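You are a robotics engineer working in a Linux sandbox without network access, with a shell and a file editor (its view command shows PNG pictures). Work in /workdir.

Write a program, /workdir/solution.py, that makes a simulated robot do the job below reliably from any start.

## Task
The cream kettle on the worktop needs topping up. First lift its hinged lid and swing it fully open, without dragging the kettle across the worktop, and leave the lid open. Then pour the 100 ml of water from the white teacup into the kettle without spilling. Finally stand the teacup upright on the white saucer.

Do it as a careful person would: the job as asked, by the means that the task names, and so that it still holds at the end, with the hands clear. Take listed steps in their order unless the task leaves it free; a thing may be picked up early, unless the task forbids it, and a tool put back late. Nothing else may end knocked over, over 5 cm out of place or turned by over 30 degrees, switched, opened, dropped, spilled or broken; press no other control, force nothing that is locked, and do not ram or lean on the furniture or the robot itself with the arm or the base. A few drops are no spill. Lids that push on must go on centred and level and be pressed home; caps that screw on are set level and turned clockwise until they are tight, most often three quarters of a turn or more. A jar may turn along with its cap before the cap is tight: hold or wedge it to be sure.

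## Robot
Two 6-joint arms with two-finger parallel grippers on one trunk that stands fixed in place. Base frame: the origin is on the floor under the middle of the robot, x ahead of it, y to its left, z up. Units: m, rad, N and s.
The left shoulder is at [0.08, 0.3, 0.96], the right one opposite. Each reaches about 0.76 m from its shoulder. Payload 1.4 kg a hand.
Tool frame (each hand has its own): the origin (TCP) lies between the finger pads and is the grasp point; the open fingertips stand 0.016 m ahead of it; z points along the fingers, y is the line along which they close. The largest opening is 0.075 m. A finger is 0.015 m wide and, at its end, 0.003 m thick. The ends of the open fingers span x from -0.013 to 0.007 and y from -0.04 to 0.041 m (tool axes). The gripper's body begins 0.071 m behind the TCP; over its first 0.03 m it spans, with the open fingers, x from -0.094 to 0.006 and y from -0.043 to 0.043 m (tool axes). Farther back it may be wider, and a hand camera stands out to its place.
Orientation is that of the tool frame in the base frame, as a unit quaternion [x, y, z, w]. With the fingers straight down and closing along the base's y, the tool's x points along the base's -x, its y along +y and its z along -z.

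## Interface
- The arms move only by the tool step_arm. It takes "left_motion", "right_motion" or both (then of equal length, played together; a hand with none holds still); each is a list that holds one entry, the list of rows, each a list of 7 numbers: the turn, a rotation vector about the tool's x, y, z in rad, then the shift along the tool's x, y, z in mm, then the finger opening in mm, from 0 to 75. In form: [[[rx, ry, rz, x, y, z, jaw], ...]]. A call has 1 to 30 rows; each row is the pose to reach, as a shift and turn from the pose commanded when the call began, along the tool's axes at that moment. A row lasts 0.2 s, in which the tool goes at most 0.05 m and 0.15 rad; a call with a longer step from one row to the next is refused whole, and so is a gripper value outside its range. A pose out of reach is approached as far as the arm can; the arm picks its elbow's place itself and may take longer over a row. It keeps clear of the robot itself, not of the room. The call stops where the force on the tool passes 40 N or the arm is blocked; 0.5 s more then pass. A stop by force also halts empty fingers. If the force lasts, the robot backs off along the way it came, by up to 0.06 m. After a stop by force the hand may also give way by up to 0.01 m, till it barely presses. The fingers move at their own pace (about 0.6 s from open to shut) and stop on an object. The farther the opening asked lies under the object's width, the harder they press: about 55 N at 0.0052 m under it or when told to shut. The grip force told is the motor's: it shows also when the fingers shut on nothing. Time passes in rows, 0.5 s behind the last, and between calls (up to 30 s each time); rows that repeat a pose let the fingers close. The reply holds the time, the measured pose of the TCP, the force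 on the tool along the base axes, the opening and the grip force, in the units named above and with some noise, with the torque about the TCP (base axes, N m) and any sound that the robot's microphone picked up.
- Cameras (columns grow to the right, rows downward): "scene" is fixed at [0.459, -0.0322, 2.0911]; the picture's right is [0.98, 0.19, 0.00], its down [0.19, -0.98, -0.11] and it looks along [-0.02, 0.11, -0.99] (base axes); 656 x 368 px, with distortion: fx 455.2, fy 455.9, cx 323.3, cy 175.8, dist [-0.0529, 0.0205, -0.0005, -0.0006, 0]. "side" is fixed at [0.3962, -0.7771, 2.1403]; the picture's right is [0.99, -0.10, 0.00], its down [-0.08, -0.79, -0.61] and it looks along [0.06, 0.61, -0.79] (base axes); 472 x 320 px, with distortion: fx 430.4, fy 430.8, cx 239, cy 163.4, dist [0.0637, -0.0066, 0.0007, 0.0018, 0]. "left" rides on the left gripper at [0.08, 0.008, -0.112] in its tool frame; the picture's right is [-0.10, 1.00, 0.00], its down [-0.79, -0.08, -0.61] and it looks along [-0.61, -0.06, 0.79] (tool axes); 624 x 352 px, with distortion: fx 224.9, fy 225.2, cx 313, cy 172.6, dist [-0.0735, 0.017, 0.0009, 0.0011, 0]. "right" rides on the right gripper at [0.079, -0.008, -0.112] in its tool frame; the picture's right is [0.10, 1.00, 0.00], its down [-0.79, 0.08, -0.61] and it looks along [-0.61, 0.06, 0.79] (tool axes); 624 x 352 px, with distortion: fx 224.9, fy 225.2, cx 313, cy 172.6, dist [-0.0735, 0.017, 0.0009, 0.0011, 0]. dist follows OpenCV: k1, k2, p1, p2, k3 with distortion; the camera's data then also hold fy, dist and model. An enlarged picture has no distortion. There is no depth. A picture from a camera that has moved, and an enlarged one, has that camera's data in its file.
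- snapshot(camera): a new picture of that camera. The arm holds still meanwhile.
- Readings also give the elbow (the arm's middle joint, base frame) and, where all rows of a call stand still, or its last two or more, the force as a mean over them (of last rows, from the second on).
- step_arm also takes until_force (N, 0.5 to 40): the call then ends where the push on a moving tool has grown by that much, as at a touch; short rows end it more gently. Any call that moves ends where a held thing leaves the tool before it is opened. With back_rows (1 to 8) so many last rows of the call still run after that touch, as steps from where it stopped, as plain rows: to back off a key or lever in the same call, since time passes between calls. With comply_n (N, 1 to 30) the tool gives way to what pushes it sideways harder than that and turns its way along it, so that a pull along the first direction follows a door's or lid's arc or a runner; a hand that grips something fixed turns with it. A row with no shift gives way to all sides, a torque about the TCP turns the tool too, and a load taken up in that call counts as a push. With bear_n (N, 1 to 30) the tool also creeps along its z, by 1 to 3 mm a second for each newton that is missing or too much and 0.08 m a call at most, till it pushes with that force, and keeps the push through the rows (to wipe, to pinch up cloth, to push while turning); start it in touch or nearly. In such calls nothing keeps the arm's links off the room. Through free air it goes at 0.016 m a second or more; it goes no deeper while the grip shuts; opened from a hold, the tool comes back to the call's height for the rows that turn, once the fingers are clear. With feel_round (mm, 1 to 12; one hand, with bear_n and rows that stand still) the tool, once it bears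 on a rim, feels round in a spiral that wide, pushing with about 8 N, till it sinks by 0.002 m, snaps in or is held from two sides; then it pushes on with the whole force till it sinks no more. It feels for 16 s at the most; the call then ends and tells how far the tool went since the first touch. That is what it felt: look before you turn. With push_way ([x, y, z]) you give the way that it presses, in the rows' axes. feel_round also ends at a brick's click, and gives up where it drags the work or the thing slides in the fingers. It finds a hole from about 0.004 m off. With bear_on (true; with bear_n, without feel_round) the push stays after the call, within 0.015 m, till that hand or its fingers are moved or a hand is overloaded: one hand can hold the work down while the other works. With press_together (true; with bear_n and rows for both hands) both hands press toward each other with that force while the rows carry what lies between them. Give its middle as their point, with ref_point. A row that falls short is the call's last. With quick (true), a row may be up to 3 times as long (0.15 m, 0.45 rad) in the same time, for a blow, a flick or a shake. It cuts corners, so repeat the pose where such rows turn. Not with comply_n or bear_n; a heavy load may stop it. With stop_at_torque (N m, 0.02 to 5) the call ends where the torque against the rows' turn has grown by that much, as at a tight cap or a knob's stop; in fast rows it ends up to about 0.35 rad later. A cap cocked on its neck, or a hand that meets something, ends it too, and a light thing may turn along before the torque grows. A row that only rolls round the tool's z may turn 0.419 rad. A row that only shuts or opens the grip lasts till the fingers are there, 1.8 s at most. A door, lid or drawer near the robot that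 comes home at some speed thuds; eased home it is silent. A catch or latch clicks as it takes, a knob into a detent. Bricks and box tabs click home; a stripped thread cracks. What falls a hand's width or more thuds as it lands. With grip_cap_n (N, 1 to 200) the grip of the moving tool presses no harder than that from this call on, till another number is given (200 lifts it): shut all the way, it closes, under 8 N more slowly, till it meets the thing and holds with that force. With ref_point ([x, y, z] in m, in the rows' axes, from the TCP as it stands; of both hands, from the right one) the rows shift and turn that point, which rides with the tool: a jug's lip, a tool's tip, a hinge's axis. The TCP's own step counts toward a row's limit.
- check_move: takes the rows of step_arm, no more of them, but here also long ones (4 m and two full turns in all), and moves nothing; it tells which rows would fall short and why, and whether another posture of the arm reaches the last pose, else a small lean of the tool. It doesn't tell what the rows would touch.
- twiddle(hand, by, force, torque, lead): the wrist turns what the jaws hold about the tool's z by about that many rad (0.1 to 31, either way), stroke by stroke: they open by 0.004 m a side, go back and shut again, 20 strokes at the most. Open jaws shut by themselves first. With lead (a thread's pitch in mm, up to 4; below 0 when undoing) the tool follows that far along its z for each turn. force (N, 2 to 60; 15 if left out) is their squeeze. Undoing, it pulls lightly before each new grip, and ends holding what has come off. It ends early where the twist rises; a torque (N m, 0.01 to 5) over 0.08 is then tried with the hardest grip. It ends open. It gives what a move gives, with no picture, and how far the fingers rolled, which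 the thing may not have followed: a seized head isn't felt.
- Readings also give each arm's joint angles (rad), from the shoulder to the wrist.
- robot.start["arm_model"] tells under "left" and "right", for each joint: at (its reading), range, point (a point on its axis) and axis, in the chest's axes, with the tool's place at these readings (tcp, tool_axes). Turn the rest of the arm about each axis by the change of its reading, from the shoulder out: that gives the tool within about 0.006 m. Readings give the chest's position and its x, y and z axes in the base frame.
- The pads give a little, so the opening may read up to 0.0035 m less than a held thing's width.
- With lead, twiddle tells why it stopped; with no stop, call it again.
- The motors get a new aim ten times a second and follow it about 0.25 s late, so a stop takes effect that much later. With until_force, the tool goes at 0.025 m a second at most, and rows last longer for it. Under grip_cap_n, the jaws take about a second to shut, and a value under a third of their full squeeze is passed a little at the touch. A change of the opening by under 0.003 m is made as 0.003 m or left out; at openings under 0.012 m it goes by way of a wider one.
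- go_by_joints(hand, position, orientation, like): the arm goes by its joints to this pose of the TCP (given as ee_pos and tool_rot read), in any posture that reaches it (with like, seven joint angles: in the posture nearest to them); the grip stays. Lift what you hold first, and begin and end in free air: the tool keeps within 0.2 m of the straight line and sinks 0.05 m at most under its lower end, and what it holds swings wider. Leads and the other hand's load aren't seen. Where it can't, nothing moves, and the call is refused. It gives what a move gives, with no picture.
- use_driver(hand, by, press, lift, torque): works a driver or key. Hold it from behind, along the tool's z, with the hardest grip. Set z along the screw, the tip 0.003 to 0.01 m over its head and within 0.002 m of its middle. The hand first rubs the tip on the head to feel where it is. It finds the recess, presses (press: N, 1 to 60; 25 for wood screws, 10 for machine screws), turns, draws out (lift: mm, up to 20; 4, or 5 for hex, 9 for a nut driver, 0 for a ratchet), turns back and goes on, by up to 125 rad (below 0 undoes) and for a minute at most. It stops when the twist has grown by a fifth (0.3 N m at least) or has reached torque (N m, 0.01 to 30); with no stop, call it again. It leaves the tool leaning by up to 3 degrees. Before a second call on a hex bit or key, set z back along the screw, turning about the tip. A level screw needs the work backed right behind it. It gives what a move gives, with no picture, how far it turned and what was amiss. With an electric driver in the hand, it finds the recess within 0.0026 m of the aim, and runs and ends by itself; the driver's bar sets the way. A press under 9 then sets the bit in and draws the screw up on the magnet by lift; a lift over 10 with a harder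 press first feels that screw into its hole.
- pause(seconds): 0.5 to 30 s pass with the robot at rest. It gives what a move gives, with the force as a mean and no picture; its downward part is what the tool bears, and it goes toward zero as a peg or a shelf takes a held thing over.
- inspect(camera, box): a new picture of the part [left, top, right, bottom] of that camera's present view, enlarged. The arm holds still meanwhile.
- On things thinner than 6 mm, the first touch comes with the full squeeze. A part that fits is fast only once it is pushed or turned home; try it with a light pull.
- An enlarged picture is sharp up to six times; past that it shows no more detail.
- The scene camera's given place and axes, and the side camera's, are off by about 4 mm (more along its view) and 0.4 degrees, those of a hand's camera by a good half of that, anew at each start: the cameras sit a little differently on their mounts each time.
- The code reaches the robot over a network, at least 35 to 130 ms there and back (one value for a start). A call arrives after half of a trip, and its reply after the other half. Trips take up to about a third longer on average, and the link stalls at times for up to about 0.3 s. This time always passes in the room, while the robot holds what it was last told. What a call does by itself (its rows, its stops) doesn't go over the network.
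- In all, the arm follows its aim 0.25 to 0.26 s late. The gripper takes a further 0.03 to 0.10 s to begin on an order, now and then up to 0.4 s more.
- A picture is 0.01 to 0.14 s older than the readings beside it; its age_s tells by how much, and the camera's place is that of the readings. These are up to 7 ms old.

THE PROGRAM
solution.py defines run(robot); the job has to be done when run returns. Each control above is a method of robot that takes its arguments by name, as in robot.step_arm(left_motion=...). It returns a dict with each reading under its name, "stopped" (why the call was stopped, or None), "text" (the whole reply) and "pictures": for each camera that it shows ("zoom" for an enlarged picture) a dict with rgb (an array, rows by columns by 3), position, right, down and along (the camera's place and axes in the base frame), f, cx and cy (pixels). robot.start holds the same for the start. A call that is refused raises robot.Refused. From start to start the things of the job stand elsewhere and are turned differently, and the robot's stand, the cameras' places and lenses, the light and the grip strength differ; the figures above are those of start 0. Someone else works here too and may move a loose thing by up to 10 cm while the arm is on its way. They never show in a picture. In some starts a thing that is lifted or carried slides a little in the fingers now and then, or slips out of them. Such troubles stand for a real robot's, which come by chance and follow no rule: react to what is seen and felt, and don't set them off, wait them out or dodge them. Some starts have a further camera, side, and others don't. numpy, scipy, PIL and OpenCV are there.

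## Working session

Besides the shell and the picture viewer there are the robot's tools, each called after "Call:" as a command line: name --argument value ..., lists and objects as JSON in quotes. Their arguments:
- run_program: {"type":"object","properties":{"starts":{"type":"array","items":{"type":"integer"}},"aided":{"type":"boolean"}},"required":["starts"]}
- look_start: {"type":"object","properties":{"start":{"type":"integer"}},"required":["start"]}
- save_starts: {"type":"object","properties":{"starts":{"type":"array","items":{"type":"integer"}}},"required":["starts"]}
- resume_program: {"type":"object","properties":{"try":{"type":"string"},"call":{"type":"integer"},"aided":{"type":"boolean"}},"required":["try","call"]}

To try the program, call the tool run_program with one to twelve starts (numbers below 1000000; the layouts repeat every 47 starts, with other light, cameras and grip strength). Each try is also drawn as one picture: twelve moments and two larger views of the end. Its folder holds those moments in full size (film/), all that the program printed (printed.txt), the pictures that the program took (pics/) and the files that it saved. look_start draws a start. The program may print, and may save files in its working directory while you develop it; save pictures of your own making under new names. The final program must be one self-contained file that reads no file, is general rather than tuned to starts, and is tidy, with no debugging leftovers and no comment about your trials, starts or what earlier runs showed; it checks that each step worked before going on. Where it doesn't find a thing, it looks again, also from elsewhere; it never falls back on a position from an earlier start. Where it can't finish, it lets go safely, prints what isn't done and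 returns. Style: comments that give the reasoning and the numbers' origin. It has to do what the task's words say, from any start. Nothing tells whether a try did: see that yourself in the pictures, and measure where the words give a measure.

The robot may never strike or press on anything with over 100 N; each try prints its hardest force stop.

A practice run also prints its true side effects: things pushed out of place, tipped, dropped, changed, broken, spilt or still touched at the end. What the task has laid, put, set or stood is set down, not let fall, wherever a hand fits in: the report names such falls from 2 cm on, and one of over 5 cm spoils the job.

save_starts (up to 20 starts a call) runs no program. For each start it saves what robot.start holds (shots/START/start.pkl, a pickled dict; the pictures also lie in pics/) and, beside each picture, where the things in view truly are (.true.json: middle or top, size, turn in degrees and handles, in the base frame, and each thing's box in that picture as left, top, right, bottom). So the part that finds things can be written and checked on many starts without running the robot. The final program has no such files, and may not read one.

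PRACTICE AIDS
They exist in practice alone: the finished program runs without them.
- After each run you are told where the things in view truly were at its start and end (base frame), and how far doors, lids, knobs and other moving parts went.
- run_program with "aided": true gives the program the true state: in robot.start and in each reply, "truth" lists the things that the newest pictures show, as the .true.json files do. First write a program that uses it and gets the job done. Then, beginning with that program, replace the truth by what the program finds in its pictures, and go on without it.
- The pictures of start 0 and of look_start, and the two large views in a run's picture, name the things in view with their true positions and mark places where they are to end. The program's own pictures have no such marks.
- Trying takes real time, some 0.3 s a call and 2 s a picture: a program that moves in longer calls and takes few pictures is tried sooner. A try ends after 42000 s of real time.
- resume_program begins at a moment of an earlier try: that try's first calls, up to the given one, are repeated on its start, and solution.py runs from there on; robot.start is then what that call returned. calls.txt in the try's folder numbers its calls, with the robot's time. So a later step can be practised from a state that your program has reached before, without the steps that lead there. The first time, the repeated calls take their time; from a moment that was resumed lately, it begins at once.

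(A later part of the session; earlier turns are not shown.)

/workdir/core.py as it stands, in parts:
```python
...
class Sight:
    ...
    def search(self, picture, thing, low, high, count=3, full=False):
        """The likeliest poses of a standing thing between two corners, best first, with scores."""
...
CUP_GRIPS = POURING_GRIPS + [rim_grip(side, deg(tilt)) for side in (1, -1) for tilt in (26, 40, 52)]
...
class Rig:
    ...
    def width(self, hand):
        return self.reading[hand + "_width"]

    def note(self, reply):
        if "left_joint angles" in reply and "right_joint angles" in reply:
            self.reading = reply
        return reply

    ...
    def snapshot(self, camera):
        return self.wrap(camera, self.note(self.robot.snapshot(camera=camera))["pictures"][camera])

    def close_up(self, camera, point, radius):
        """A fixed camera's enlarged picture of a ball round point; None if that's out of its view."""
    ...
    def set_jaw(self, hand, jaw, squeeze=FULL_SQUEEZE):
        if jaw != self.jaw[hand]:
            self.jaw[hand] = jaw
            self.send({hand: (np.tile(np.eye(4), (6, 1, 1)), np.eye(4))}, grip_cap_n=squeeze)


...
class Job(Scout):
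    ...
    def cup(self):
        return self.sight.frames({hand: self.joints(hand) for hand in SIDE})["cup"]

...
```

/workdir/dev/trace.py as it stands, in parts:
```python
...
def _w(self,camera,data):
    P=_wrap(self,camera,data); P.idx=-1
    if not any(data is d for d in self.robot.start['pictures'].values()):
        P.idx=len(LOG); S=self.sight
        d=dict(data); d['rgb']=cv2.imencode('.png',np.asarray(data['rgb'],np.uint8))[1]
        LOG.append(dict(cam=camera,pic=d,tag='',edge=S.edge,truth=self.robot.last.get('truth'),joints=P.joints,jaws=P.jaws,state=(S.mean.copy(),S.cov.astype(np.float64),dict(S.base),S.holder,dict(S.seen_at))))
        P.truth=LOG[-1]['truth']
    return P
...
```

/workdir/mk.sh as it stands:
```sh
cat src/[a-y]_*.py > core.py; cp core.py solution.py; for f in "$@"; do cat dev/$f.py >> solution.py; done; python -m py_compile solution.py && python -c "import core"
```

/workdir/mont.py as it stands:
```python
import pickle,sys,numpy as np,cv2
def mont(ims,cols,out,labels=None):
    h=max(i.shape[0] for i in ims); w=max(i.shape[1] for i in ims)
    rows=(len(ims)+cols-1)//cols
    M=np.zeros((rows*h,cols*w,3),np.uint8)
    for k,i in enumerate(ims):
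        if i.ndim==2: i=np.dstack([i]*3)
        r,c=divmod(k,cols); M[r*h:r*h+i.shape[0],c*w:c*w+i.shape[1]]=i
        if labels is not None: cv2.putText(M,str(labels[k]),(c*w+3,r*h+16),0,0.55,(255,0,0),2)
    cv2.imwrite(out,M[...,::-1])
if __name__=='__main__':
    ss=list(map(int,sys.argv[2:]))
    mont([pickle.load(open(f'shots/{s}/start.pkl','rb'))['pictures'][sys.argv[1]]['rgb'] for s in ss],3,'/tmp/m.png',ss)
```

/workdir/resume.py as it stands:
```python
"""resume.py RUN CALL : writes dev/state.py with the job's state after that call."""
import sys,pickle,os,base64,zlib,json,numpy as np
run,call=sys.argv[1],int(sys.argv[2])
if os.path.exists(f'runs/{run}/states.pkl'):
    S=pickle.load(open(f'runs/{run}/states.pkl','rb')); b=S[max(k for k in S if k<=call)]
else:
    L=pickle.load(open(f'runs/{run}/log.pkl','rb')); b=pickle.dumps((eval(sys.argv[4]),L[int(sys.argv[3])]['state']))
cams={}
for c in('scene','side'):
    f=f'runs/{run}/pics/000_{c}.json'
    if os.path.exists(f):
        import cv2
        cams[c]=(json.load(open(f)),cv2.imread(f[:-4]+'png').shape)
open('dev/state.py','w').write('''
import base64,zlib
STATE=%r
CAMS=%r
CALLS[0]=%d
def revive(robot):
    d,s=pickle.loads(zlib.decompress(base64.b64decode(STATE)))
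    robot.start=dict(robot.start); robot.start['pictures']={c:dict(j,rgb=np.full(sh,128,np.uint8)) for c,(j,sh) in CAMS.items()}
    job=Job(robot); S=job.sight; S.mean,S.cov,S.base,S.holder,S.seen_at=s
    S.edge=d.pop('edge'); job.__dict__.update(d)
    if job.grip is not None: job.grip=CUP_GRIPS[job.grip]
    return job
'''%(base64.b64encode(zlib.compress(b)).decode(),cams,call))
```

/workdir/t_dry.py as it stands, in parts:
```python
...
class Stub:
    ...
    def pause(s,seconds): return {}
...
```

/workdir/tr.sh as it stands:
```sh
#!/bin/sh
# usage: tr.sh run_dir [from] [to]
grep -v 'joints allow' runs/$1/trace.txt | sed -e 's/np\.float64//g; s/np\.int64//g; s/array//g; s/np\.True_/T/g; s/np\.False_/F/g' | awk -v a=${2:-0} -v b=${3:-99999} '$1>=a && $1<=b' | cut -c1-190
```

Call:
run_program --starts '[105,108,110,114,116,117,119,120,121,125]' --aided true

```text
start 105: the program ran to its end; ended at 394 s after 229 calls; force stops 0; side effects: none; picture: runs/066_start105/film.png
truly, at the start (base frame, m): kettle lid middle [0.545, 0.033, 1.109], turned to -0.0 degrees (shut 0.0, open 82.0); teacup middle [0.552, 0.246, 0.941], turned -126.0 degrees; kettle middle [0.569, 0.019, 1.008], turned -29.0 degrees; saucer middle [0.469, -0.3, 0.92], turned -7.0 degrees; dishwasher power button middle [0.35, 0.22, 0.771], slid to -0.0 (shut 0.0, open 0.002); dishwasher program dial middle [0.341, 0.16, 0.777], turned to 0.0 degrees (shut 0.0, open 240.0); top right waiters' station drawer middle [0.576, -0.422, 0.788], slid to 0.0 (shut 0.0, open 0.475); dishwasher start button middle [0.35, -0.12, 0.771], slid to -0.0 (shut 0.0, open 0.002)
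truly, at the end (base frame, m): kettle lid middle [0.588, 0.007, 1.166], turned to 82.0 degrees (shut 0.0, open 82.0); teacup middle [0.458, -0.307, 0.947], turned -147.0 degrees; kettle middle [0.569, 0.017, 1.008], turned -29.0 degrees; saucer middle [0.469, -0.3, 0.92], turned -7.0 degrees; coffee machine pod lever middle [0.635, -0.65, 1.145], turned to -0.0 degrees (shut 0.0, open 95.0)
truly, parts that move: kettle lid turns from 0 (shut) to 82 (open) degrees: -0 at the start, -0 to 82 on the way, 82 at the end; dishwasher power button slides from 0 (shut) to 2 (open) mm: -0 at the start, -0 to -0 on the way, -0 at the end; dishwasher program dial turns from 0 (shut) to 240 (open) degrees: 0 at the start, 0 to 0 on the way, 0 at the end; top right waiters' station drawer slides from 0 (shut) to 475 (open) mm: 0 at the start, 0 to 0 on the way, 0 at the end; dishwasher start button slides from 0 (shut) to 2 (open) mm: -0 at the start, -0 to -0 on the way, -0 at the end; kettle switch turns from 0 (shut) to 14 (open) degrees: -0 at the start, -0 to -0 on the way, 0 at the end; coffee machine pod lever turns from 0 (shut) to 95 (open) degrees: -0 at the start, -0 to -0 on the way, -0 at the end; washing-up liquid's pump slides from 0 (shut) to 15 (open) mm: -0 at the start, -0 to -0 on the way, -0 at the end
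Done: the lid is open, the water is in the kettle and the cup stands on the saucer.

start 108: the program ran to its end; ended at 601 s after 339 calls; force stops 0; side effects: none; picture: runs/066_start108/film.png
truly, at the start (base frame, m): kettle lid middle [0.662, 0.083, 1.109], turned to -0.0 degrees (shut 0.0, open 82.0); teacup middle [0.517, 0.38, 0.941], turned 114.0 degrees; kettle middle [0.643, 0.104, 1.008], turned 134.0 degrees; saucer middle [0.425, -0.195, 0.92], turned 75.0 degrees; dishwasher program dial middle [0.341, 0.31, 0.777], turned to 0.0 degrees (shut 0.0, open 240.0); dishwasher power button middle [0.35, 0.37, 0.771], slid to -0.0 (shut 0.0, open 0.002); milk jug middle [0.493, -0.72, 0.96], turned -120.0 degrees; dishwasher start button middle [0.35, 0.03, 0.771], slid to -0.0 (shut 0.0, open 0.002); coffee machine pod lever middle [0.635, -0.5, 1.145], turned to -0.0 degrees (shut 0.0, open 95.0); kettle switch middle [0.696, 0.188, 0.932], turned to -0.0 degrees (shut 0.0, open 14.0)
truly, at the end (base frame, m): kettle lid middle [0.626, 0.119, 1.166], turned to 81.7 degrees (shut 0.0, open 82.0); teacup middle [0.415, -0.191, 0.947], turned 146.0 degrees; kettle middle [0.642, 0.104, 1.008], turned 135.0 degrees; saucer middle [0.425, -0.195, 0.92], turned 75.0 degrees; milk jug middle [0.493, -0.72, 0.96], turned -120.0 degrees; coffee machine pod lever middle [0.635, -0.5, 1.145], turned to -0.0 degrees (shut 0.0, open 95.0); sugar bowl lid middle [0.513, -0.87, 0.986], turned -180.0 degrees; dishwasher program dial middle [0.341, 0.31, 0.777], turned to 0.0 degrees (shut 0.0, open 240.0)
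truly, parts that move: kettle lid turns from 0 (shut) to 82 (open) degrees: -0 at the start, -0 to 82 on the way, 81.7 at the end; dishwasher program dial turns from 0 (shut) to 240 (open) degrees: 0 at the start, 0 to 0 on the way, 0 at the end; dishwasher power button slides from 0 (shut) to 2 (open) mm: -0 at the start, -0 to -0 on the way, -0 at the end; dishwasher start button slides from 0 (shut) to 2 (open) mm: -0 at the start, -0 to -0 on the way, -0 at the end; coffee machine pod lever turns from 0 (shut) to 95 (open) degrees: -0 at the start, -0 to -0 on the way, -0 at the end; kettle switch turns from 0 (shut) to 14 (open) degrees: -0 at the start, -0 to -0 on the way, 0 at the end; top right waiters' station drawer slides from 0 (shut) to 475 (open) mm: 0 at the start, 0 to 0 on the way, 0 at the end; socket switch turns from -7 (shut) to 7 (open) degrees: -7 at the start, -7 to -7 on the way, -7 at the end
Setback: the fingers missed the cup
Setback: the fingers missed the cup
Setback: the fingers missed the cup
Setback: the fingers missed the cup
Done: the lid is open, the water is in the kettle and the cup stands on the saucer.

start 110: the program ran to its end; ended at 475 s after 281 calls; force stops 0; side effects: none; picture: runs/066_start110/film.png
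truly, at the start (base frame, m): kettle lid middle [0.61, -0.032, 1.109], turned to -0.0 degrees (shut 0.0, open 82.0); teacup middle [0.551, 0.261, 0.941], turned -42.0 degrees; kettle middle [0.584, -0.041, 1.008], turned -159.0 degrees; saucer middle [0.541, -0.289, 0.92], turned 6.0 degrees; dishwasher power button middle [0.5, 0.12, 0.771], slid to -0.0 (shut 0.0, open 0.002); dishwasher start button middle [0.5, -0.22, 0.771], slid to -0.0 (shut 0.0, open 0.002); dishwasher program dial middle [0.491, 0.06, 0.777], turned to 0.0 degrees (shut 0.0, open 240.0); kettle switch middle [0.527, 0.041, 0.932], turned to -0.0 degrees (shut 0.0, open 14.0)
truly, at the end (base frame, m): kettle lid middle [0.563, -0.053, 1.166], turned to 82.0 degrees (shut 0.0, open 82.0); teacup middle [0.535, -0.29, 0.947], turned -165.0 degrees; kettle middle [0.583, -0.045, 1.008], turned -160.0 degrees; saucer middle [0.541, -0.289, 0.92], turned 6.0 degrees
truly, parts that move: kettle lid turns from 0 (shut) to 82 (open) degrees: -0 at the start, -0 to 82 on the way, 82 at the end; dishwasher power button slides from 0 (shut) to 2 (open) mm: -0 at the start, -0 to -0 on the way, -0 at the end; dishwasher start button slides from 0 (shut) to 2 (open) mm: -0 at the start, -0 to -0 on the way, -0 at the end; dishwasher program dial turns from 0 (shut) to 240 (open) degrees: 0 at the start, 0 to 0 on the way, 0 at the end; kettle switch turns from 0 (shut) to 14 (open) degrees: -0 at the start, -0 to -0 on the way, 0 at the end; washing-up liquid's pump slides from 0 (shut) to 15 (open) mm: -0 at the start, -0 to -0 on the way, -0 at the end; top right waiters' station drawer slides from 0 (shut) to 475 (open) mm: 0 at the start, 0 to 0 on the way, 0 at the end
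Done: the lid is open, the water is in the kettle and the cup stands on the saucer.

start 114: the program ran to its end; ended at 596 s after 354 calls; force stops 0; side effects: none; picture: runs/066_start114/film.png
truly, at the start (base frame, m): kettle lid middle [0.672, 0.058, 1.109], turned to -0.0 degrees (shut 0.0, open 82.0); teacup middle [0.554, 0.261, 0.941], turned 1.0 degrees; kettle middle [0.669, 0.086, 1.008], turned 98.0 degrees; saucer middle [0.447, -0.135, 0.92], turned -123.0 degrees; dishwasher program dial middle [0.341, 0.31, 0.777], turned to 0.0 degrees (shut 0.0, open 240.0); dishwasher power button middle [0.35, 0.37, 0.771], slid to -0.0 (shut 0.0, open 0.002); dishwasher start button middle [0.35, 0.03, 0.771], slid to -0.0 (shut 0.0, open 0.002); coffee machine pod lever middle [0.635, -0.5, 1.145], turned to -0.0 degrees (shut 0.0, open 95.0); milk jug middle [0.548, -0.754, 0.96], turned -120.0 degrees
truly, at the end (base frame, m): kettle lid middle [0.662, 0.111, 1.166], turned to 82.0 degrees (shut 0.0, open 82.0); teacup middle [0.436, -0.136, 0.947], turned -178.0 degrees; kettle middle [0.666, 0.089, 1.008], turned 99.0 degrees; saucer middle [0.447, -0.135, 0.92], turned -123.0 degrees; coffee machine pod lever middle [0.635, -0.5, 1.145], turned to -0.0 degrees (shut 0.0, open 95.0); milk jug middle [0.548, -0.754, 0.96], turned -120.0 degrees; dishwasher program dial middle [0.341, 0.31, 0.777], turned to 0.0 degrees (shut 0.0, open 240.0)
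truly, parts that move: kettle lid turns from 0 (shut) to 82 (open) degrees: -0 at the start, -0 to 82 on the way, 82 at the end; dishwasher program dial turns from 0 (shut) to 240 (open) degrees: 0 at the start, 0 to 0 on the way, 0 at the end; dishwasher power button slides from 0 (shut) to 2 (open) mm: -0 at the start, -0 to -0 on the way, -0 at the end; dishwasher start button slides from 0 (shut) to 2 (open) mm: -0 at the start, -0 to -0 on the way, -0 at the end; coffee machine pod lever turns from 0 (shut) to 95 (open) degrees: -0 at the start, -0 to -0 on the way, -0 at the end; kettle switch turns from 0 (shut) to 14 (open) degrees: -0 at the start, -0 to -0 on the way, 0 at the end; washing-up liquid's pump slides from 0 (shut) to 15 (open) mm: -0 at the start, -0 to -0 on the way, -0 at the end; top right waiters' station drawer slides from 0 (shut) to 475 (open) mm: 0 at the start, 0 to 0 on the way, 0 at the end
Setback: the arm stopped (stopped in row 9 (right hand): the arm was blocked; the commanded pose is now the measured one)
Setback: the arm stopped (stopped in row 9 (right hand): the arm was blocked (hand on something outside); the commanded pose is now the measured one)
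Setback: the arm stopped (stopped in row 9 (right hand): the arm was blocked; the commanded pose is now the measured one)
Done: the lid is open, the water is in the kettle and the cup stands on the saucer.

start 116: the program ran to its end; ended at 413 s after 241 calls; force stops 0; side effects: none; picture: runs/066_start116/film.png
truly, at the start (base frame, m): kettle lid middle [0.605, 0.021, 1.109], turned to -0.0 degrees (shut 0.0, open 82.0); teacup middle [0.675, 0.305, 0.941], turned -119.0 degrees; kettle middle [0.588, 0.043, 1.008], turned 129.0 degrees; saucer middle [0.455, -0.259, 0.92], turned 108.0 degrees; dishwasher power button middle [0.4, 0.22, 0.771], slid to -0.0 (shut 0.0, open 0.002); dishwasher program dial middle [0.391, 0.16, 0.777], turned to 0.0 degrees (shut 0.0, open 240.0); dishwasher start button middle [0.4, -0.12, 0.771], slid to -0.0 (shut 0.0, open 0.002); top right waiters' station drawer middle [0.626, -0.422, 0.788], slid to 0.0 (shut 0.0, open 0.475); kettle switch middle [0.648, 0.123, 0.932], turned to -0.0 degrees (shut 0.0, open 14.0); kettle base middle [0.728, -0.266, 0.921], turned -90.0 degrees; second right waiters' station drawer middle [0.626, -0.422, 0.642], slid to 0.0 (shut 0.0, open 0.475)
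truly, at the end (base frame, m): kettle lid middle [0.574, 0.058, 1.166], turned to 82.0 degrees (shut 0.0, open 82.0); teacup middle [0.443, -0.264, 0.947], turned -153.0 degrees; kettle middle [0.588, 0.042, 1.008], turned 131.0 degrees; saucer middle [0.455, -0.259, 0.92], turned 108.0 degrees
truly, parts that move: kettle lid turns from 0 (shut) to 82 (open) degrees: -0 at the start, -0 to 82 on the way, 82 at the end; dishwasher power button slides from 0 (shut) to 2 (open) mm: -0 at the start, -0 to -0 on the way, -0 at the end; dishwasher program dial turns from 0 (shut) to 240 (open) degrees: 0 at the start, 0 to 0 on the way, 0 at the end; dishwasher start button slides from 0 (shut) to 2 (open) mm: -0 at the start, -0 to -0 on the way, -0 at the end; top right waiters' station drawer slides from 0 (shut) to 475 (open) mm: 0 at the start, 0 to 0 on the way, 0 at the end; kettle switch turns from 0 (shut) to 14 (open) degrees: -0 at the start, -0 to -0 on the way, 0 at the end; second right waiters' station drawer slides from 0 (shut) to 475 (open) mm: 0 at the start, 0 to 0 on the way, 0 at the end; coffee machine pod lever turns from 0 (shut) to 95 (open) degrees: -0 at the start, -0 to -0 on the way, -0 at the end
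Done: the lid is open, the water is in the kettle and the cup stands on the saucer.

start 117: the program ran to its end; ended at 346 s after 207 calls; force stops 0; side effects: none; picture: runs/066_start117/film.png
truly, at the start (base frame, m): kettle lid middle [0.684, -0.011, 1.109], turned to -0.0 degrees (shut 0.0, open 82.0); teacup middle [0.501, 0.299, 0.941], turned -175.0 degrees; kettle middle [0.689, 0.017, 1.008], turned 80.0 degrees; saucer middle [0.453, -0.32, 0.92], turned -70.0 degrees; dishwasher power button middle [0.4, 0.22, 0.771], slid to -0.0 (shut 0.0, open 0.002); dishwasher program dial middle [0.391, 0.16, 0.777], turned to 0.0 degrees (shut 0.0, open 240.0); dishwasher start button middle [0.4, -0.12, 0.771], slid to -0.0 (shut 0.0, open 0.002); kettle base middle [0.661, -0.302, 0.921], turned -90.0 degrees; top right waiters' station drawer middle [0.626, -0.422, 0.788], slid to 0.0 (shut 0.0, open 0.475); second right waiters' station drawer middle [0.626, -0.422, 0.642], slid to 0.0 (shut 0.0, open 0.475)
truly, at the end (base frame, m): kettle lid middle [0.691, 0.041, 1.166], turned to 81.9 degrees (shut 0.0, open 82.0); teacup middle [0.443, -0.315, 0.947], turned 141.0 degrees; kettle middle [0.688, 0.019, 1.008], turned 81.0 degrees; saucer middle [0.453, -0.32, 0.92], turned -70.0 degrees
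truly, parts that move: kettle lid turns from 0 (shut) to 82 (open) degrees: -0 at the start, -0 to 82 on the way, 81.9 at the end; dishwasher power button slides from 0 (shut) to 2 (open) mm: -0 at the start, -0 to -0 on the way, -0 at the end; dishwasher program dial turns from 0 (shut) to 240 (open) degrees: 0 at the start, 0 to 0 on the way, 0 at the end; dishwasher start button slides from 0 (shut) to 2 (open) mm: -0 at the start, -0 to -0 on the way, -0 at the end; top right waiters' station drawer slides from 0 (shut) to 475 (open) mm: 0 at the start, 0 to 0 on the way, 0 at the end; second right waiters' station drawer slides from 0 (shut) to 475 (open) mm: 0 at the start, 0 to 0 on the way, 0 at the end; kettle switch turns from 0 (shut) to 14 (open) degrees: -0 at the start, -0 to -0 on the way, 0 at the end; washing-up liquid's pump slides from 0 (shut) to 15 (open) mm: -0 at the start, -0 to -0 on the way, -0 at the end
Done: the lid is open, the water is in the kettle and the cup stands on the saucer.

start 119: the program ran to its end; ended at 438 s after 252 calls; force stops 0; side effects: none; picture: runs/066_start119/film.png
truly, at the start (base frame, m): kettle lid middle [0.576, -0.056, 1.109], turned to -0.0 degrees (shut 0.0, open 82.0); teacup middle [0.63, 0.19, 0.941], turned 157.0 degrees; kettle middle [0.549, -0.064, 1.008], turned -164.0 degrees; saucer middle [0.462, -0.383, 0.92], turned 16.0 degrees; dishwasher start button middle [0.4, -0.17, 0.771], slid to -0.0 (shut 0.0, open 0.002); dishwasher power button middle [0.4, 0.17, 0.771], slid to -0.0 (shut 0.0, open 0.002); dishwasher program dial middle [0.391, 0.11, 0.777], turned to 0.0 degrees (shut 0.0, open 240.0); kettle switch middle [0.499, 0.023, 0.932], turned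 to -0.0 degrees (shut 0.0, open 14.0); top right waiters' station drawer middle [0.626, -0.472, 0.788], slid to 0.0 (shut 0.0, open 0.475); second right waiters' station drawer middle [0.626, -0.472, 0.642], slid to 0.0 (shut 0.0, open 0.475)
truly, at the end (base frame, m): kettle lid middle [0.528, -0.072, 1.166], turned to 81.9 degrees (shut 0.0, open 82.0); teacup middle [0.453, -0.382, 0.947], turned -175.0 degrees; kettle middle [0.549, -0.066, 1.008], turned -166.0 degrees; saucer middle [0.462, -0.383, 0.92], turned 16.0 degrees
truly, parts that move: kettle lid turns from 0 (shut) to 82 (open) degrees: -0 at the start, -0 to 82 on the way, 81.9 at the end; dishwasher start button slides from 0 (shut) to 2 (open) mm: -0 at the start, -0 to -0 on the way, -0 at the end; dishwasher power button slides from 0 (shut) to 2 (open) mm: -0 at the start, -0 to -0 on the way, -0 at the end; dishwasher program dial turns from 0 (shut) to 240 (open) degrees: 0 at the start, 0 to 0 on the way, 0 at the end; kettle switch turns from 0 (shut) to 14 (open) degrees: -0 at the start, -0 to -0 on the way, 0 at the end; top right waiters' station drawer slides from 0 (shut) to 475 (open) mm: 0 at the start, 0 to 0 on the way, 0 at the end; second right waiters' station drawer slides from 0 (shut) to 475 (open) mm: 0 at the start, 0 to 0 on the way, 0 at the end; washing-up liquid's pump slides from 0 (shut) to 15 (open) mm: -0 at the start, -0 to -0 on the way, -0 at the end
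Done: the lid is open, the water is in the kettle and the cup stands on the saucer.

start 120: the program ran to its end; ended at 393 s after 241 calls; force stops 0; side effects: none; picture: runs/066_start120/film.png
truly, at the start (base frame, m): kettle lid middle [0.547, 0.034, 1.109], turned to -0.0 degrees (shut 0.0, open 82.0); teacup middle [0.423, 0.288, 0.941], turned 33.0 degrees; kettle middle [0.573, 0.043, 1.008], turned 21.0 degrees; saucer middle [0.415, -0.203, 0.92], turned -15.0 degrees; dishwasher power button middle [0.35, 0.27, 0.771], slid to -0.0 (shut 0.0, open 0.002); dishwasher program dial middle [0.341, 0.21, 0.777], turned to 0.0 degrees (shut 0.0, open 240.0); top right waiters' station drawer middle [0.576, -0.372, 0.788], slid to 0.0 (shut 0.0, open 0.475); coffee machine pod lever middle [0.635, -0.6, 1.145], turned to -0.0 degrees (shut 0.0, open 95.0)
truly, at the end (base frame, m): kettle lid middle [0.594, 0.051, 1.166], turned to 82.0 degrees (shut 0.0, open 82.0); teacup middle [0.404, -0.194, 0.947], turned 149.0 degrees; kettle middle [0.574, 0.043, 1.008], turned 23.0 degrees; saucer middle [0.415, -0.203, 0.92], turned -15.0 degrees; coffee machine pod lever middle [0.635, -0.6, 1.145], turned to -0.0 degrees (shut 0.0, open 95.0)
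truly, parts that move: kettle lid turns from 0 (shut) to 82 (open) degrees: -0 at the start, -0 to 82 on the way, 82 at the end; dishwasher power button slides from 0 (shut) to 2 (open) mm: -0 at the start, -0 to -0 on the way, -0 at the end; dishwasher program dial turns from 0 (shut) to 240 (open) degrees: 0 at the start, 0 to 0 on the way, 0 at the end; top right waiters' station drawer slides from 0 (shut) to 475 (open) mm: 0 at the start, 0 to 0 on the way, 0 at the end; coffee machine pod lever turns from 0 (shut) to 95 (open) degrees: -0 at the start, -0 to -0 on the way, -0 at the end; kettle switch turns from 0 (shut) to 14 (open) degrees: -0 at the start, -0 to -0 on the way, 0 at the end; dishwasher start button slides from 0 (shut) to 2 (open) mm: -0 at the start, -0 to -0 on the way, -0 at the end; washing-up liquid's pump slides from 0 (shut) to 15 (open) mm: -0 at the start, -0 to -0 on the way, -0 at the end
Done: the lid is open, the water is in the kettle and the cup stands on the saucer.

start 121: the program ran to its end; ended at 355 s after 220 calls; force stops 0; side effects: none; picture: runs/066_start121/film.png
truly, at the start (base frame, m): kettle lid middle [0.626, -0.011, 1.109], turned to -0.0 degrees (shut 0.0, open 82.0); teacup middle [0.523, 0.279, 0.941], turned 129.0 degrees; kettle middle [0.651, 0.002, 1.008], turned 29.0 degrees; saucer middle [0.398, -0.121, 0.92], turned 165.0 degrees; dishwasher power button middle [0.35, 0.27, 0.771], slid to -0.0 (shut 0.0, open 0.002); dishwasher program dial middle [0.341, 0.21, 0.777], turned to 0.0 degrees (shut 0.0, open 240.0); top right waiters' station drawer middle [0.576, -0.372, 0.788], slid to 0.0 (shut 0.0, open 0.475); coffee machine pod lever middle [0.635, -0.6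, 1.145], turned to -0.0 degrees (shut 0.0, open 95.0); milk jug middle [0.494, -0.82, 0.96], turned -120.0 degrees
truly, at the end (base frame, m): kettle lid middle [0.668, 0.014, 1.166], turned to 81.9 degrees (shut 0.0, open 82.0); teacup middle [0.385, -0.116, 0.947], turned 143.0 degrees; kettle middle [0.65, 0.002, 1.008], turned 31.0 degrees; saucer middle [0.398, -0.121, 0.92], turned 165.0 degrees; milk jug middle [0.494, -0.82, 0.96], turned -120.0 degrees; coffee machine pod lever middle [0.635, -0.6, 1.145], turned to -0.0 degrees (shut 0.0, open 95.0)
truly, parts that move: kettle lid turns from 0 (shut) to 82 (open) degrees: -0 at the start, -0 to 81.9 on the way, 81.9 at the end; dishwasher power button slides from 0 (shut) to 2 (open) mm: -0 at the start, -0 to -0 on the way, -0 at the end; dishwasher program dial turns from 0 (shut) to 240 (open) degrees: 0 at the start, 0 to 0 on the way, 0 at the end; top right waiters' station drawer slides from 0 (shut) to 475 (open) mm: 0 at the start, 0 to 0 on the way, 0 at the end; coffee machine pod lever turns from 0 (shut) to 95 (open) degrees: -0 at the start, -0 to -0 on the way, -0 at the end; kettle switch turns from 0 (shut) to 14 (open) degrees: -0 at the start, -0 to -0 on the way, 0 at the end; dishwasher start button slides from 0 (shut) to 2 (open) mm: -0 at the start, -0 to -0 on the way, -0 at the end; socket switch turns from -7 (shut) to 7 (open) degrees: -7 at the start, -7 to -7 on the way, -7 at the end
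Done: the lid is open, the water is in the kettle and the cup stands on the saucer.

start 125: the program ran to its end; ended at 406 s after 241 calls; force stops 0; side effects: none; picture: runs/066_start125/film.png
truly, at the start (base frame, m): kettle lid middle [0.647, 0.114, 1.109], turned to -0.0 degrees (shut 0.0, open 82.0); teacup middle [0.541, 0.283, 0.941], turned -117.0 degrees; kettle middle [0.619, 0.115, 1.008], turned -180.0 degrees; saucer middle [0.452, -0.149, 0.92], turned -137.0 degrees; dishwasher program dial middle [0.341, 0.31, 0.777], turned to 0.0 degrees (shut 0.0, open 240.0); dishwasher power button middle [0.35, 0.37, 0.771], slid to -0.0 (shut 0.0, open 0.002); kettle switch middle [0.595, 0.212, 0.932], turned to -0.0 degrees (shut 0.0, open 14.0); dishwasher start button middle [0.35, 0.03, 0.771], slid to -0.0 (shut 0.0, open 0.002); coffee machine pod lever middle [0.635, -0.5, 1.145], turned to -0.0 degrees (shut 0.0, open 95.0); milk jug middle [0.587, -0.72, 0.96], turned -120.0 degrees
truly, at the end (base frame, m): kettle lid middle [0.597, 0.115, 1.166], turned to 82.0 degrees (shut 0.0, open 82.0); teacup middle [0.439, -0.153, 0.947], turned 164.0 degrees; kettle middle [0.619, 0.115, 1.008], turned 180.0 degrees; saucer middle [0.452, -0.149, 0.92], turned -137.0 degrees; coffee machine pod lever middle [0.635, -0.5, 1.145], turned to -0.0 degrees (shut 0.0, open 95.0); milk jug middle [0.587, -0.72, 0.96], turned -120.0 degrees; dishwasher program dial middle [0.341, 0.31, 0.777], turned to 0.0 degrees (shut 0.0, open 240.0)
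truly, parts that move: kettle lid turns from 0 (shut) to 82 (open) degrees: -0 at the start, -0 to 82 on the way, 82 at the end; dishwasher program dial turns from 0 (shut) to 240 (open) degrees: 0 at the start, 0 to 0 on the way, 0 at the end; dishwasher power button slides from 0 (shut) to 2 (open) mm: -0 at the start, -0 to -0 on the way, -0 at the end; kettle switch turns from 0 (shut) to 14 (open) degrees: -0 at the start, -0 to -0 on the way, 0 at the end; dishwasher start button slides from 0 (shut) to 2 (open) mm: -0 at the start, -0 to -0 on the way, -0 at the end; coffee machine pod lever turns from 0 (shut) to 95 (open) degrees: -0 at the start, -0 to -0 on the way, -0 at the end; top right waiters' station drawer slides from 0 (shut) to 475 (open) mm: 0 at the start, 0 to 0 on the way, 0 at the end; socket switch turns from -7 (shut) to 7 (open) degrees: -7 at the start, -7 to -7 on the way, -7 at the end
Done: the lid is open, the water is in the kettle and the cup stands on the saucer.
```

```bash
cd /workdir; ./tr.sh 066_start108 | awk '/ pour/{f=1} f' | grep -v -E 'fit [0-9]+ (scene|side) (kettle|saucer)|marks' | sed -e 's/kettle [0-9.\/]* lid [0-9.\/]* //; s/LID.*\] CUP/CUP/; s/saucer [0-9.\/]* //' | cut -c1-130 | head -75
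```

```text
112  pour
112   find kettle
114    = [0.661 0.083 0.91 ] 134
114   find saucer
116    = [ 0.422 -0.195  0.91 ] 0
116   find cup
117    fit 45 scene cup 0.72/696 handle 0.57/112 z0.2 CUP err [-2.  1. -0.] tilt 0/0
118    fit 46 side cup 0.77/648 handle 0.64/156 z2.1 CUP err [-2.  2. -0.] tilt 0/0
118    = [0.52 0.37 0.91] 115
118   take_cup
118    reach left cup
121     fit 47 left cup 0.36/296 kettle 0.96/780 handle 0.32/100 lid 0.96/196 z1.5 CUP err [-2.  3. -0.] tilt 0/0
121     fit 47 left cup 0.41/312 handle 0.41/108 z1.2 CUP err [-2.  2. -0.] tilt 0/0
123     fit 48 left cup 0.61/368 kettle 0.94/452 handle 0.53/136 z1.5 CUP err [-0.  2. -0.] tilt 0/0
123     fit 48 left cup 0.59/372 kettle 0.95/456 handle 0.57/140 z1.4 CUP err [-1.  2. -0.] tilt 0/0
125     fit 49 left cup 0.52/416 kettle 0.86/375 handle 0.59/108 lid 0.93/17 z1.4 CUP err [-0.  2. -0.] tilt 0/0
125     fit 49 left cup 0.48/408 kettle 0.84/387 handle 0.48/100 lid 0.75/21 z0.9 CUP err [-0.  2. -0.] tilt 0/0
127     fit 50 left cup 0.65/496 kettle 0.77/255 handle 0.67/156 lid 0.00/1 z0.5 CUP err [ 0.  2. -0.] tilt 0/0
127     fit 50 left cup 0.63/496 kettle 0.80/259 handle 0.69/156 lid 0.77/5 z0.3 CUP err [-0.  2. -0.] tilt 0/0
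130     fit 51 left cup 0.60/728 kettle 0.90/186 handle 0.67/344 z1.8 CUP err [-1.  3. -0.] tilt 0/0
130     fit 51 left cup 0.62/732 kettle 0.88/186 handle 0.68/348 z1.8 CUP err [-1.  3. -0.] tilt 0/0
134     settle [0, -2, 1] [-1, -1, -2] [0, 1, -1] [0, 1, -1]
134     = [ 0.4 -0.5 -0.6]
136    lean left [0.  0.  1.8] [0.8 1.3 1.7]
139    fit 52 left cup 0.69/608 handle 0.70/320 z2.5 CUP err [ 1.  3. -1.] tilt 3/5
139    fit 52 left cup 0.72/616 handle 0.69/320 z2.3 CUP err [ 1.  3. -1.] tilt 3/5
139    fit 52 left cup 0.70/608 handle 0.70/316 z2.1 CUP err [ 1.  3. -1.] tilt 3/5
141    fit 53 left cup 0.60/584 handle 0.66/328 z0.6 CUP err [ 1.  5. -2.] tilt 0/3
141    fit 53 left cup 0.68/580 handle 0.63/328 z1.2 CUP err [-1.  5.  0.] tilt 3/3
141    fit 53 left cup 0.69/580 handle 0.65/324 z0.6 CUP err [-0.  5.  1.] tilt 3/3
141    = (((5.69342876572915), 'left', 6, (7), F), 0.0063, ([-0.001, -0.001,  0.001,  0.023,  0.057,  0.099]))
141   put_cup
144    fit 54 left cup 0.66/632 handle 0.60/336 z2.3 CUP err [-2. -2.  2.] tilt 3/4
144    fit 54 left cup 0.66/632 handle 0.63/332 z1.6 CUP err [-1. -1.  2.] tilt 3/4
144    fit 54 left cup 0.69/632 handle 0.70/336 z1.0 CUP err [-1. -1.  2.] tilt 3/4
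149    fit 55 left cup 0.67/644 handle 0.68/340 z0.8 CUP err [-1. -0.  2.] tilt 0/1
149    fit 55 left cup 0.64/628 handle 0.64/332 z0.7 CUP err [-1.  0.  2.] tilt 1/1
149    fit 55 left cup 0.62/624 handle 0.59/332 z0.7 CUP err [-1.  0.  2.] tilt 1/1
151    lower_and_release left
152     lean left [-0.  -0.  -0.6] [-1.6  0.6 -4.3]
153     lean left [-0.  -0.  -0.6] [ 0.4 -0.1  0.1]
154     lean left [-0.  -0.  -0.6] [-0.4  0.1 -0.1]
155     lean left [-0.  -0.  -0.6] [ 0.4 -0.3 -0. ]
158    = [0.42 0.3  0.91] -140
158   find kettle
160    = [0.661 0.083 0.91 ] 134
160   find saucer
162    = [ 0.422 -0.195  0.91 ] 0
162   find cup
163    fit 60 scene cup 0.74/708 handle 0.57/160 z0.7 CUP err [-2.  0. -0.] tilt 0/0
164    fit 61 side cup 0.67/640 handle 0.44/128 z1.2 CUP err [-2.  0. -0.] tilt 0/0
164    = [0.42  0.301 0.91 ] -142
164   take_cup
164    reach right cup
167     fit 62 right cup 0.67/196 z1.9 CUP err [-3.  1. -0.] tilt 0/0
169     fit 63 right cup 0.57/508 kettle 0.74/1100 handle 0.55/176 lid 0.49/123 z2.1 CUP err [-3.  3.  0.] tilt 0/0
171     fit 64 right cup 0.58/404 kettle 0.71/745 handle 0.67/144 lid 0.60/174 z1.6 CUP err [-3.  3.  0.] tilt 0/0
177     fit 65 right cup 0.52/368 kettle 0.71/815 handle 0.55/132 lid 0.54/183 z2.4 CUP err [-2.  2.  0.] tilt 0/0
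180     fit 66 right cup 0.53/396 kettle 0.73/798 handle 0.41/148 lid 0.55/195 z1.2 CUP err [-2.  3.  0.] tilt 0/0
182     = [-0.9 -0.3 -0.9]
183    RAISED Setback('the fingers missed the cup')
183   RAISED Setback('the fingers missed the cup')
183  clear_hands
187  pour
187   find kettle
189    = [0.661 0.082 0.91 ] 134
189   find saucer
191    = [ 0.422 -0.195  0.91 ] 0
191   find cup
192    fit 71 scene cup 0.72/716 handle 0.50/160 z1.4 CUP err [-2. -0.  0.] tilt 0/0
193    fit 72 side cup 0.62/640 handle 0.53/128 z1.2 CUP err [-2.  0. -0.] tilt 0/0
193    = [0.421 0.301 0.91 ] -142
193   take_cup
193    reach right cup
195     fit 73 right cup 0.56/208 z1.2 CUP err [-3.  1. -0.] tilt 0/0
```

```bash
cd /workdir && ./tr.sh 066_start114 | grep -v -E 'fit |marks|= \[0' | awk '/RAISED/{c++} {a[NR]=$0; if(/RAISED/ && !p){p=NR}} END{for(i=p-14;i<p+45;i++) print a[i]}' | cut -c1-170
```

```text
 26    = False
 26   unlatch
 26    plan ('left', ([233.,  87.,   0.]), 'spout', ([ 0.38 , -0.917, -0.122]))
 26    hold_kettle right
 26     reach right kettle
 47      settle [-1, -1, 3] [-1, 1, 3] [1, 0, 4] [1, 1, 3] [2, 1, 2] [1, 2, 3] [1, 0, 2] [1, 1, 1]
 47      = [ 0.8 -0.7  1.3]
 48     lean right [-0. -0. -4.] [-0.7 -0.5 -2.3]
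 48     = (([-0.065,  0.   ,  0.199]), 0.0)
 48    reach left kettle
 61     = [ 0.3 -0.4  0.8]
 63    knob w23 a2.2 [-10   2 222] [-67  15 202] roll -2 TRUE lid -0.0 piv [0.665, 0.116, 1.109] tilt 0 yaw 98.0
 63    work_catch left
 65        ! ['stops so far: 1', 'stopped in row 9 (right hand): the arm was blocked; the commanded pose is now the measured one']
 65     RAISED Setback('the arm stopped (stopped in row 9 (right hand): the arm was blocked; the commanded pose is now the measured one)')
 65    RAISED Setback('the arm stopped (stopped in row 9 (right hand): the arm was blocked; the commanded pose is now the measured one)')
 65   RAISED Setback('the arm stopped (stopped in row 9 (right hand): the arm was blocked; the commanded pose is now the measured one)')
 65  clear_hands
 66      ! ['stops so far: 1']
 67      ! ['stops so far: 1']
 68      ! ['stops so far: 1']
 68   lean right [0. 0. 4.] [ 2.6 -0.4 32.6]
 69      ! ['stops so far: 1']
 70      ! ['stops so far: 1']
 71      ! ['stops so far: 1']
 72      ! ['stops so far: 1']
 72  open_lid
 72   find kettle
 76   shows_lid_open
 76    = False
 76   unlatch
 76    plan ('left', ([225.,  87.,   0.]), 'spout', ([ 0.496, -0.86 , -0.122]))
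 76    hold_kettle right
 76     reach right kettle
 77         ! ['stops so far: 1']
 79         ! ['stops so far: 1']
 81         ! ['stops so far: 1']
 85         ! ['stops so far: 1']
 87         ! ['stops so far: 1']
 89         ! ['stops so far: 1']
 90         ! ['stops so far: 1']
 91         ! ['stops so far: 1']
 92         ! ['stops so far: 1']
 93         ! ['stops so far: 1']
 94         ! ['stops so far: 1']
 95         ! ['stops so far: 1']
 96         ! ['stops so far: 1']
 96      settle [1, -1, 4] [1, 2, 3] [3, 1, 3] [1, 2, 3] [1, 0, 4] [1, 1, 3] [-1, 0, 2] [-1, 0, 3]
 97        ! ['stops so far: 2', 'stopped in row 9 (right hand): the arm was blocked (hand on something outside); the commanded pose is now the measured one']
 97     RAISED Setback('the arm stopped (stopped in row 9 (right hand): the arm was blocked (hand on something outside); the commanded pose is now the measured one)')
 97    RAISED Setback('the arm stopped (stopped in row 9 (right hand): the arm was blocked (hand on something outside); the commanded pose is now the measured one)')
 97   RAISED Setback('the arm stopped (stopped in row 9 (right hand): the arm was blocked (hand on something outside); the commanded pose is now the measured one)')
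 97  clear_hands
 98      ! ['stops so far: 2']
 98   lean right [0. 0. 4.] [ 0.9  0.2 32.2]
 99      ! ['stops so far: 2']
100      ! ['stops so far: 2']
100  open_lid
100   find kettle
```

```bash
cd /workdir && ./tr.sh 066_start108 164 | grep -E "reach|RAISED Setback\('the fing|= \(\(\(|= \[ *-?[0-9.]+ +-?[0-9.]+ +-?[0-9.]+ *\]$|settle" | cut -c1-130 | uniq | head -40; python show.py 066_start108 65 66 -t=cup -s2 -crop 2>&1 | tail -2
```

```text
164    reach right cup
182     = [-0.9 -0.3 -0.9]
183    RAISED Setback('the fingers missed the cup')
183   RAISED Setback('the fingers missed the cup')
193    reach right cup
205     = [-0.4 -0.5 -0.1]
206    RAISED Setback('the fingers missed the cup')
206   RAISED Setback('the fingers missed the cup')
216    reach left cup
233     = [ 0.3 -0.5  0.2]
234    RAISED Setback('the fingers missed the cup')
234   RAISED Setback('the fingers missed the cup')
243    reach right cup
255     = [ 0.9  0.7 -0.1]
256    RAISED Setback('the fingers missed the cup')
256   RAISED Setback('the fingers missed the cup')
266    reach left cup
279     = [-0.2 -0.4  0.4]
286    = (((4.476446963648473), 'left', 2, (0), T), 0.011, ([-0.003, -0.001,  0.004, -0.023,  0.112, -0.073]))
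{'cup': (0.55, 364), 'handle': (0.52, 132)} lid 84.0
{'cup': (0.58, 408), 'handle': (0.47, 160)} lid 84.0
```

View /tmp/m.png

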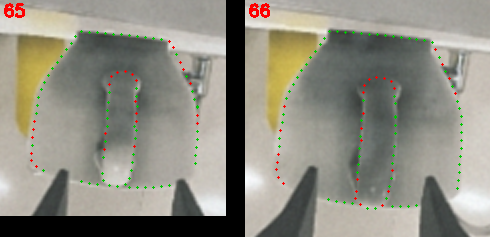

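```bash
cd /workdir && python resume.py 066_start108 182 && cat > dev/ex.py <<'EOF'

def experiment(robot):
    job=revive(robot); JOB[0]=job
    print([i for i,g in enumerate(CUP_GRIPS) if g is job.grip], job.width('right'), job.jaw)
    job.jaw['right']=0.036
    job.set_jaw('right',0.0); print(job.width('right'), job.reading['right_finger_force'])
    job.snapshot('right'); job.close_up('scene',job.cup()[:3,3]+0.04*Z,0.08); job.close_up('side',job.cup()[:3,3]+0.04*Z,0.08)
    job.note(robot.pause(seconds=1)); print(job.width('right'))
EOF
sh mk.sh trace spy state exlib ex
```

```text
(no output)
```

Call:
resume_program --try "066_start108" --call 182 --aided true

```text
start 108: the program ran to its end; ended at 323 s after 5 calls; force stops 0; side effects: teacup is still touched; picture: runs/067_start108/film.png
truly, at the start (base frame, m): kettle lid middle [0.662, 0.083, 1.109], turned to -0.0 degrees (shut 0.0, open 82.0); teacup middle [0.517, 0.38, 0.941], turned 114.0 degrees; kettle middle [0.643, 0.104, 1.008], turned 134.0 degrees; saucer middle [0.425, -0.195, 0.92], turned 75.0 degrees; dishwasher program dial middle [0.341, 0.31, 0.777], turned to 0.0 degrees (shut 0.0, open 240.0); dishwasher power button middle [0.35, 0.37, 0.771], slid to -0.0 (shut 0.0, open 0.002); milk jug middle [0.493, -0.72, 0.96], turned -120.0 degrees; dishwasher start button middle [0.35, 0.03, 0.771], slid to -0.0 (shut 0.0, open 0.002); coffee machine pod lever middle [0.635, -0.5, 1.145], turned to -0.0 degrees (shut 0.0, open 95.0); kettle switch middle [0.696, 0.188, 0.932], turned to -0.0 degrees (shut 0.0, open 14.0)
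truly, at the end (base frame, m): kettle lid middle [0.626, 0.119, 1.166], turned to 81.7 degrees (shut 0.0, open 82.0); teacup middle [0.413, 0.293, 0.941], turned -141.0 degrees; kettle middle [0.642, 0.104, 1.008], turned 135.0 degrees; saucer middle [0.425, -0.195, 0.92], turned 75.0 degrees; dishwasher program dial middle [0.341, 0.31, 0.777], turned to 0.0 degrees (shut 0.0, open 240.0); dishwasher power button middle [0.35, 0.37, 0.771], slid to -0.0 (shut 0.0, open 0.002); dishwasher start button middle [0.35, 0.03, 0.771], slid to -0.0 (shut 0.0, open 0.002); kettle switch middle [0.694, 0.189, 0.932], turned to 0.0 degrees (shut 0.0, open 14.0)
truly, parts that move: kettle lid turns from 0 (shut) to 82 (open) degrees: -0 at the start, -0 to 82 on the way, 81.7 at the end; dishwasher program dial turns from 0 (shut) to 240 (open) degrees: 0 at the start, 0 to 0 on the way, 0 at the end; dishwasher power button slides from 0 (shut) to 2 (open) mm: -0 at the start, -0 to -0 on the way, -0 at the end; dishwasher start button slides from 0 (shut) to 2 (open) mm: -0 at the start, -0 to -0 on the way, -0 at the end; coffee machine pod lever turns from 0 (shut) to 95 (open) degrees: -0 at the start, -0 to -0 on the way, -0 at the end; kettle switch turns from 0 (shut) to 14 (open) degrees: -0 at the start, -0 to -0 on the way, 0 at the end; top right waiters' station drawer slides from 0 (shut) to 475 (open) mm: 0 at the start, 0 to 0 on the way, 0 at the end; socket switch turns from -7 (shut) to 7 (open) degrees: -7 at the start, -7 to -7 on the way, -7 at the end
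[2] 0.036 {'left': 0.03, 'right': 0.0}
0.0168 53.0
0.0168
```

```bash
cd /workdir && python - <<'EOF'
import cv2,glob,numpy as np
f=sorted(glob.glob('/workdir/runs/067_start108/pics/*.png'))
z=[x for x in f if 'zoom' in x][-2:]; r=[x for x in f if 'right' in x][-1]
ims=[cv2.imread(x) for x in z+[r]]
ims[2]=ims[2][40:300,200:430]
ims=[cv2.resize(i,None,fx=520/i.shape[0],fy=520/i.shape[0],interpolation=cv2.INTER_CUBIC) for i in ims]
cv2.imwrite('/tmp/m.png',np.hstack(ims))
EOF
grep -h "= (((" runs/0[56]*/trace.txt | sed -e 's/np\.float64//g; s/np\.int64//g; s/array//g' | sed -e 's/[(),]/ /g' | awk '{print $5, $8}' | sort -n | awk '{a[$1]=a[$1]" "$2*1000} END{for(k in a) print k":"a[k]}' | sort -n
```

```text
(no output)
```

View /tmp/m.png

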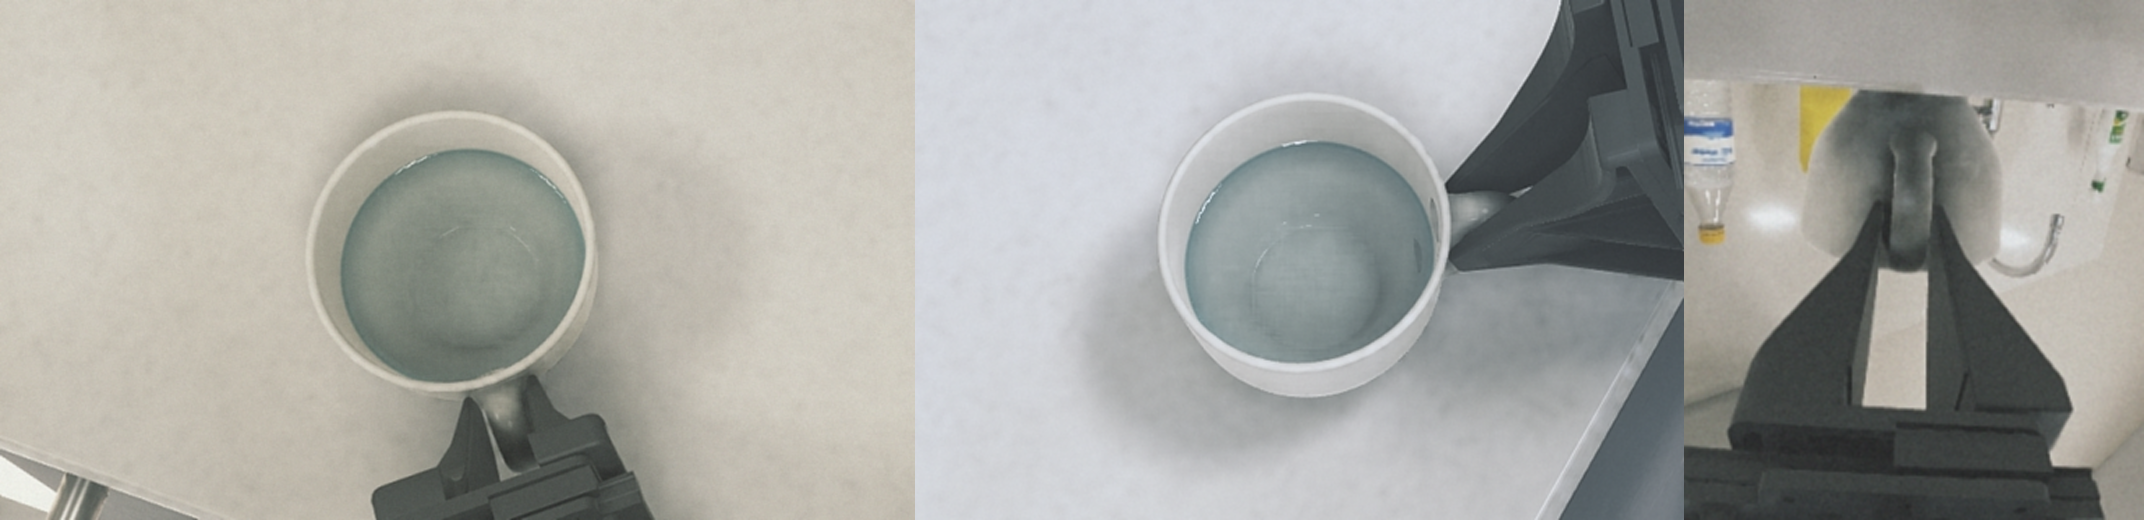

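```bash
cd /workdir && python - <<'EOF'
import re,glob,collections
D=collections.defaultdict(list)
for f in sorted(glob.glob('runs/0[4-6]*/trace.txt')):
    for l in open(f):
        m=re.search(r"'(left|right)', (\d+), .*?, (?:np\.)?(True|False)_?\), (0\.\d+), array\(\[(.*?)\]",l)
        if m: D[int(m[2])].append((float(m[4])*1000,f.split('/')[1][:3]+'_'+f.split('/')[1][9:],[round(float(x)*1000) for x in m[5].split(',')]))
for k in sorted(D):
    if k<4: print(k,len(D[k]),' '.join('%.1f'%w for w,*_ in sorted(D[k])),[(w,r,m) for w,r,m in D[k] if w>11.5 or w<10.2])
    else: print(k,len(D[k]),min(D[k])[0],max(D[k])[0])
EOF
./tr.sh 050_start18 | grep -v -E 'scene|side|marks' | awk '{a[NR]=$0; if(/RAISED/ && !p){p=NR}} END{for(i=p-16;i<p+2;i++) print a[i]}' | sed -e 's/kettle [0-9.\/]* lid [0-9.\/]* //; s/LID.*\] CUP/CUP/; s/saucer [0-9.\/]* //' | cut -c1-130
```

```text
0 9 10.8 10.8 10.9 10.9 11.0 11.0 11.0 11.0 11.2 []
1 22 10.9 10.9 10.9 10.9 10.9 10.9 10.9 10.9 10.9 11.0 11.0 11.0 11.0 11.0 11.1 11.1 11.1 11.1 11.1 11.1 11.2 11.2 []
2 20 10.8 10.8 10.9 10.9 10.9 11.0 11.0 11.0 11.0 11.0 11.0 11.0 11.1 11.1 11.1 11.1 11.1 11.2 11.2 11.2 []
3 1 10.8 []
4 2 4.0 4.5
5 11 4.3 6.7
6 6 5.4 6.8
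7 2 4.4 5.3
9 6 5.7 6.8
 88   knob w23 a3.0 [ -9   1 224] [115 733 201] roll -1 TRUE lid 2.8 piv [0.603, 0.097, 1.109] tilt 0 yaw 153.0
 88   swing left
 90    fit 35 left z1.2 LID 10.9/10.8 [0.603, 0.098, 1.109]
 90    = 10.9
 91   knob w23 a11.3 [ -5   0 234] [110 734 201] roll -4 TRUE lid 10.8 piv [0.603, 0.098, 1.109] tilt 0 yaw 153.0
 91   swing left
 93    fit 36 left z3.4 LID 64.3/62.4 [0.594, 0.101, 1.109]
 95    fit 37 left z1.0 LID 76.9/67.4 [0.587, 0.104, 1.109]
 97    fit 38 left z1.1 LID 79.7/68.8 [0.585, 0.104, 1.109]
 97    = 82.0
 98   knob w23 a82.2 [ 74   0 275] [110 734 200] roll -23 TRUE lid 68.8 piv [0.585, 0.104, 1.109] tilt 0 yaw 147.0
 98   clear_hands
102   lid_is_open
102    find kettle
107     = [0.634 0.073 0.91 ] 147
109    = False
109   RAISED Setback("the lid didn't stay open")
109  clear_hands
```

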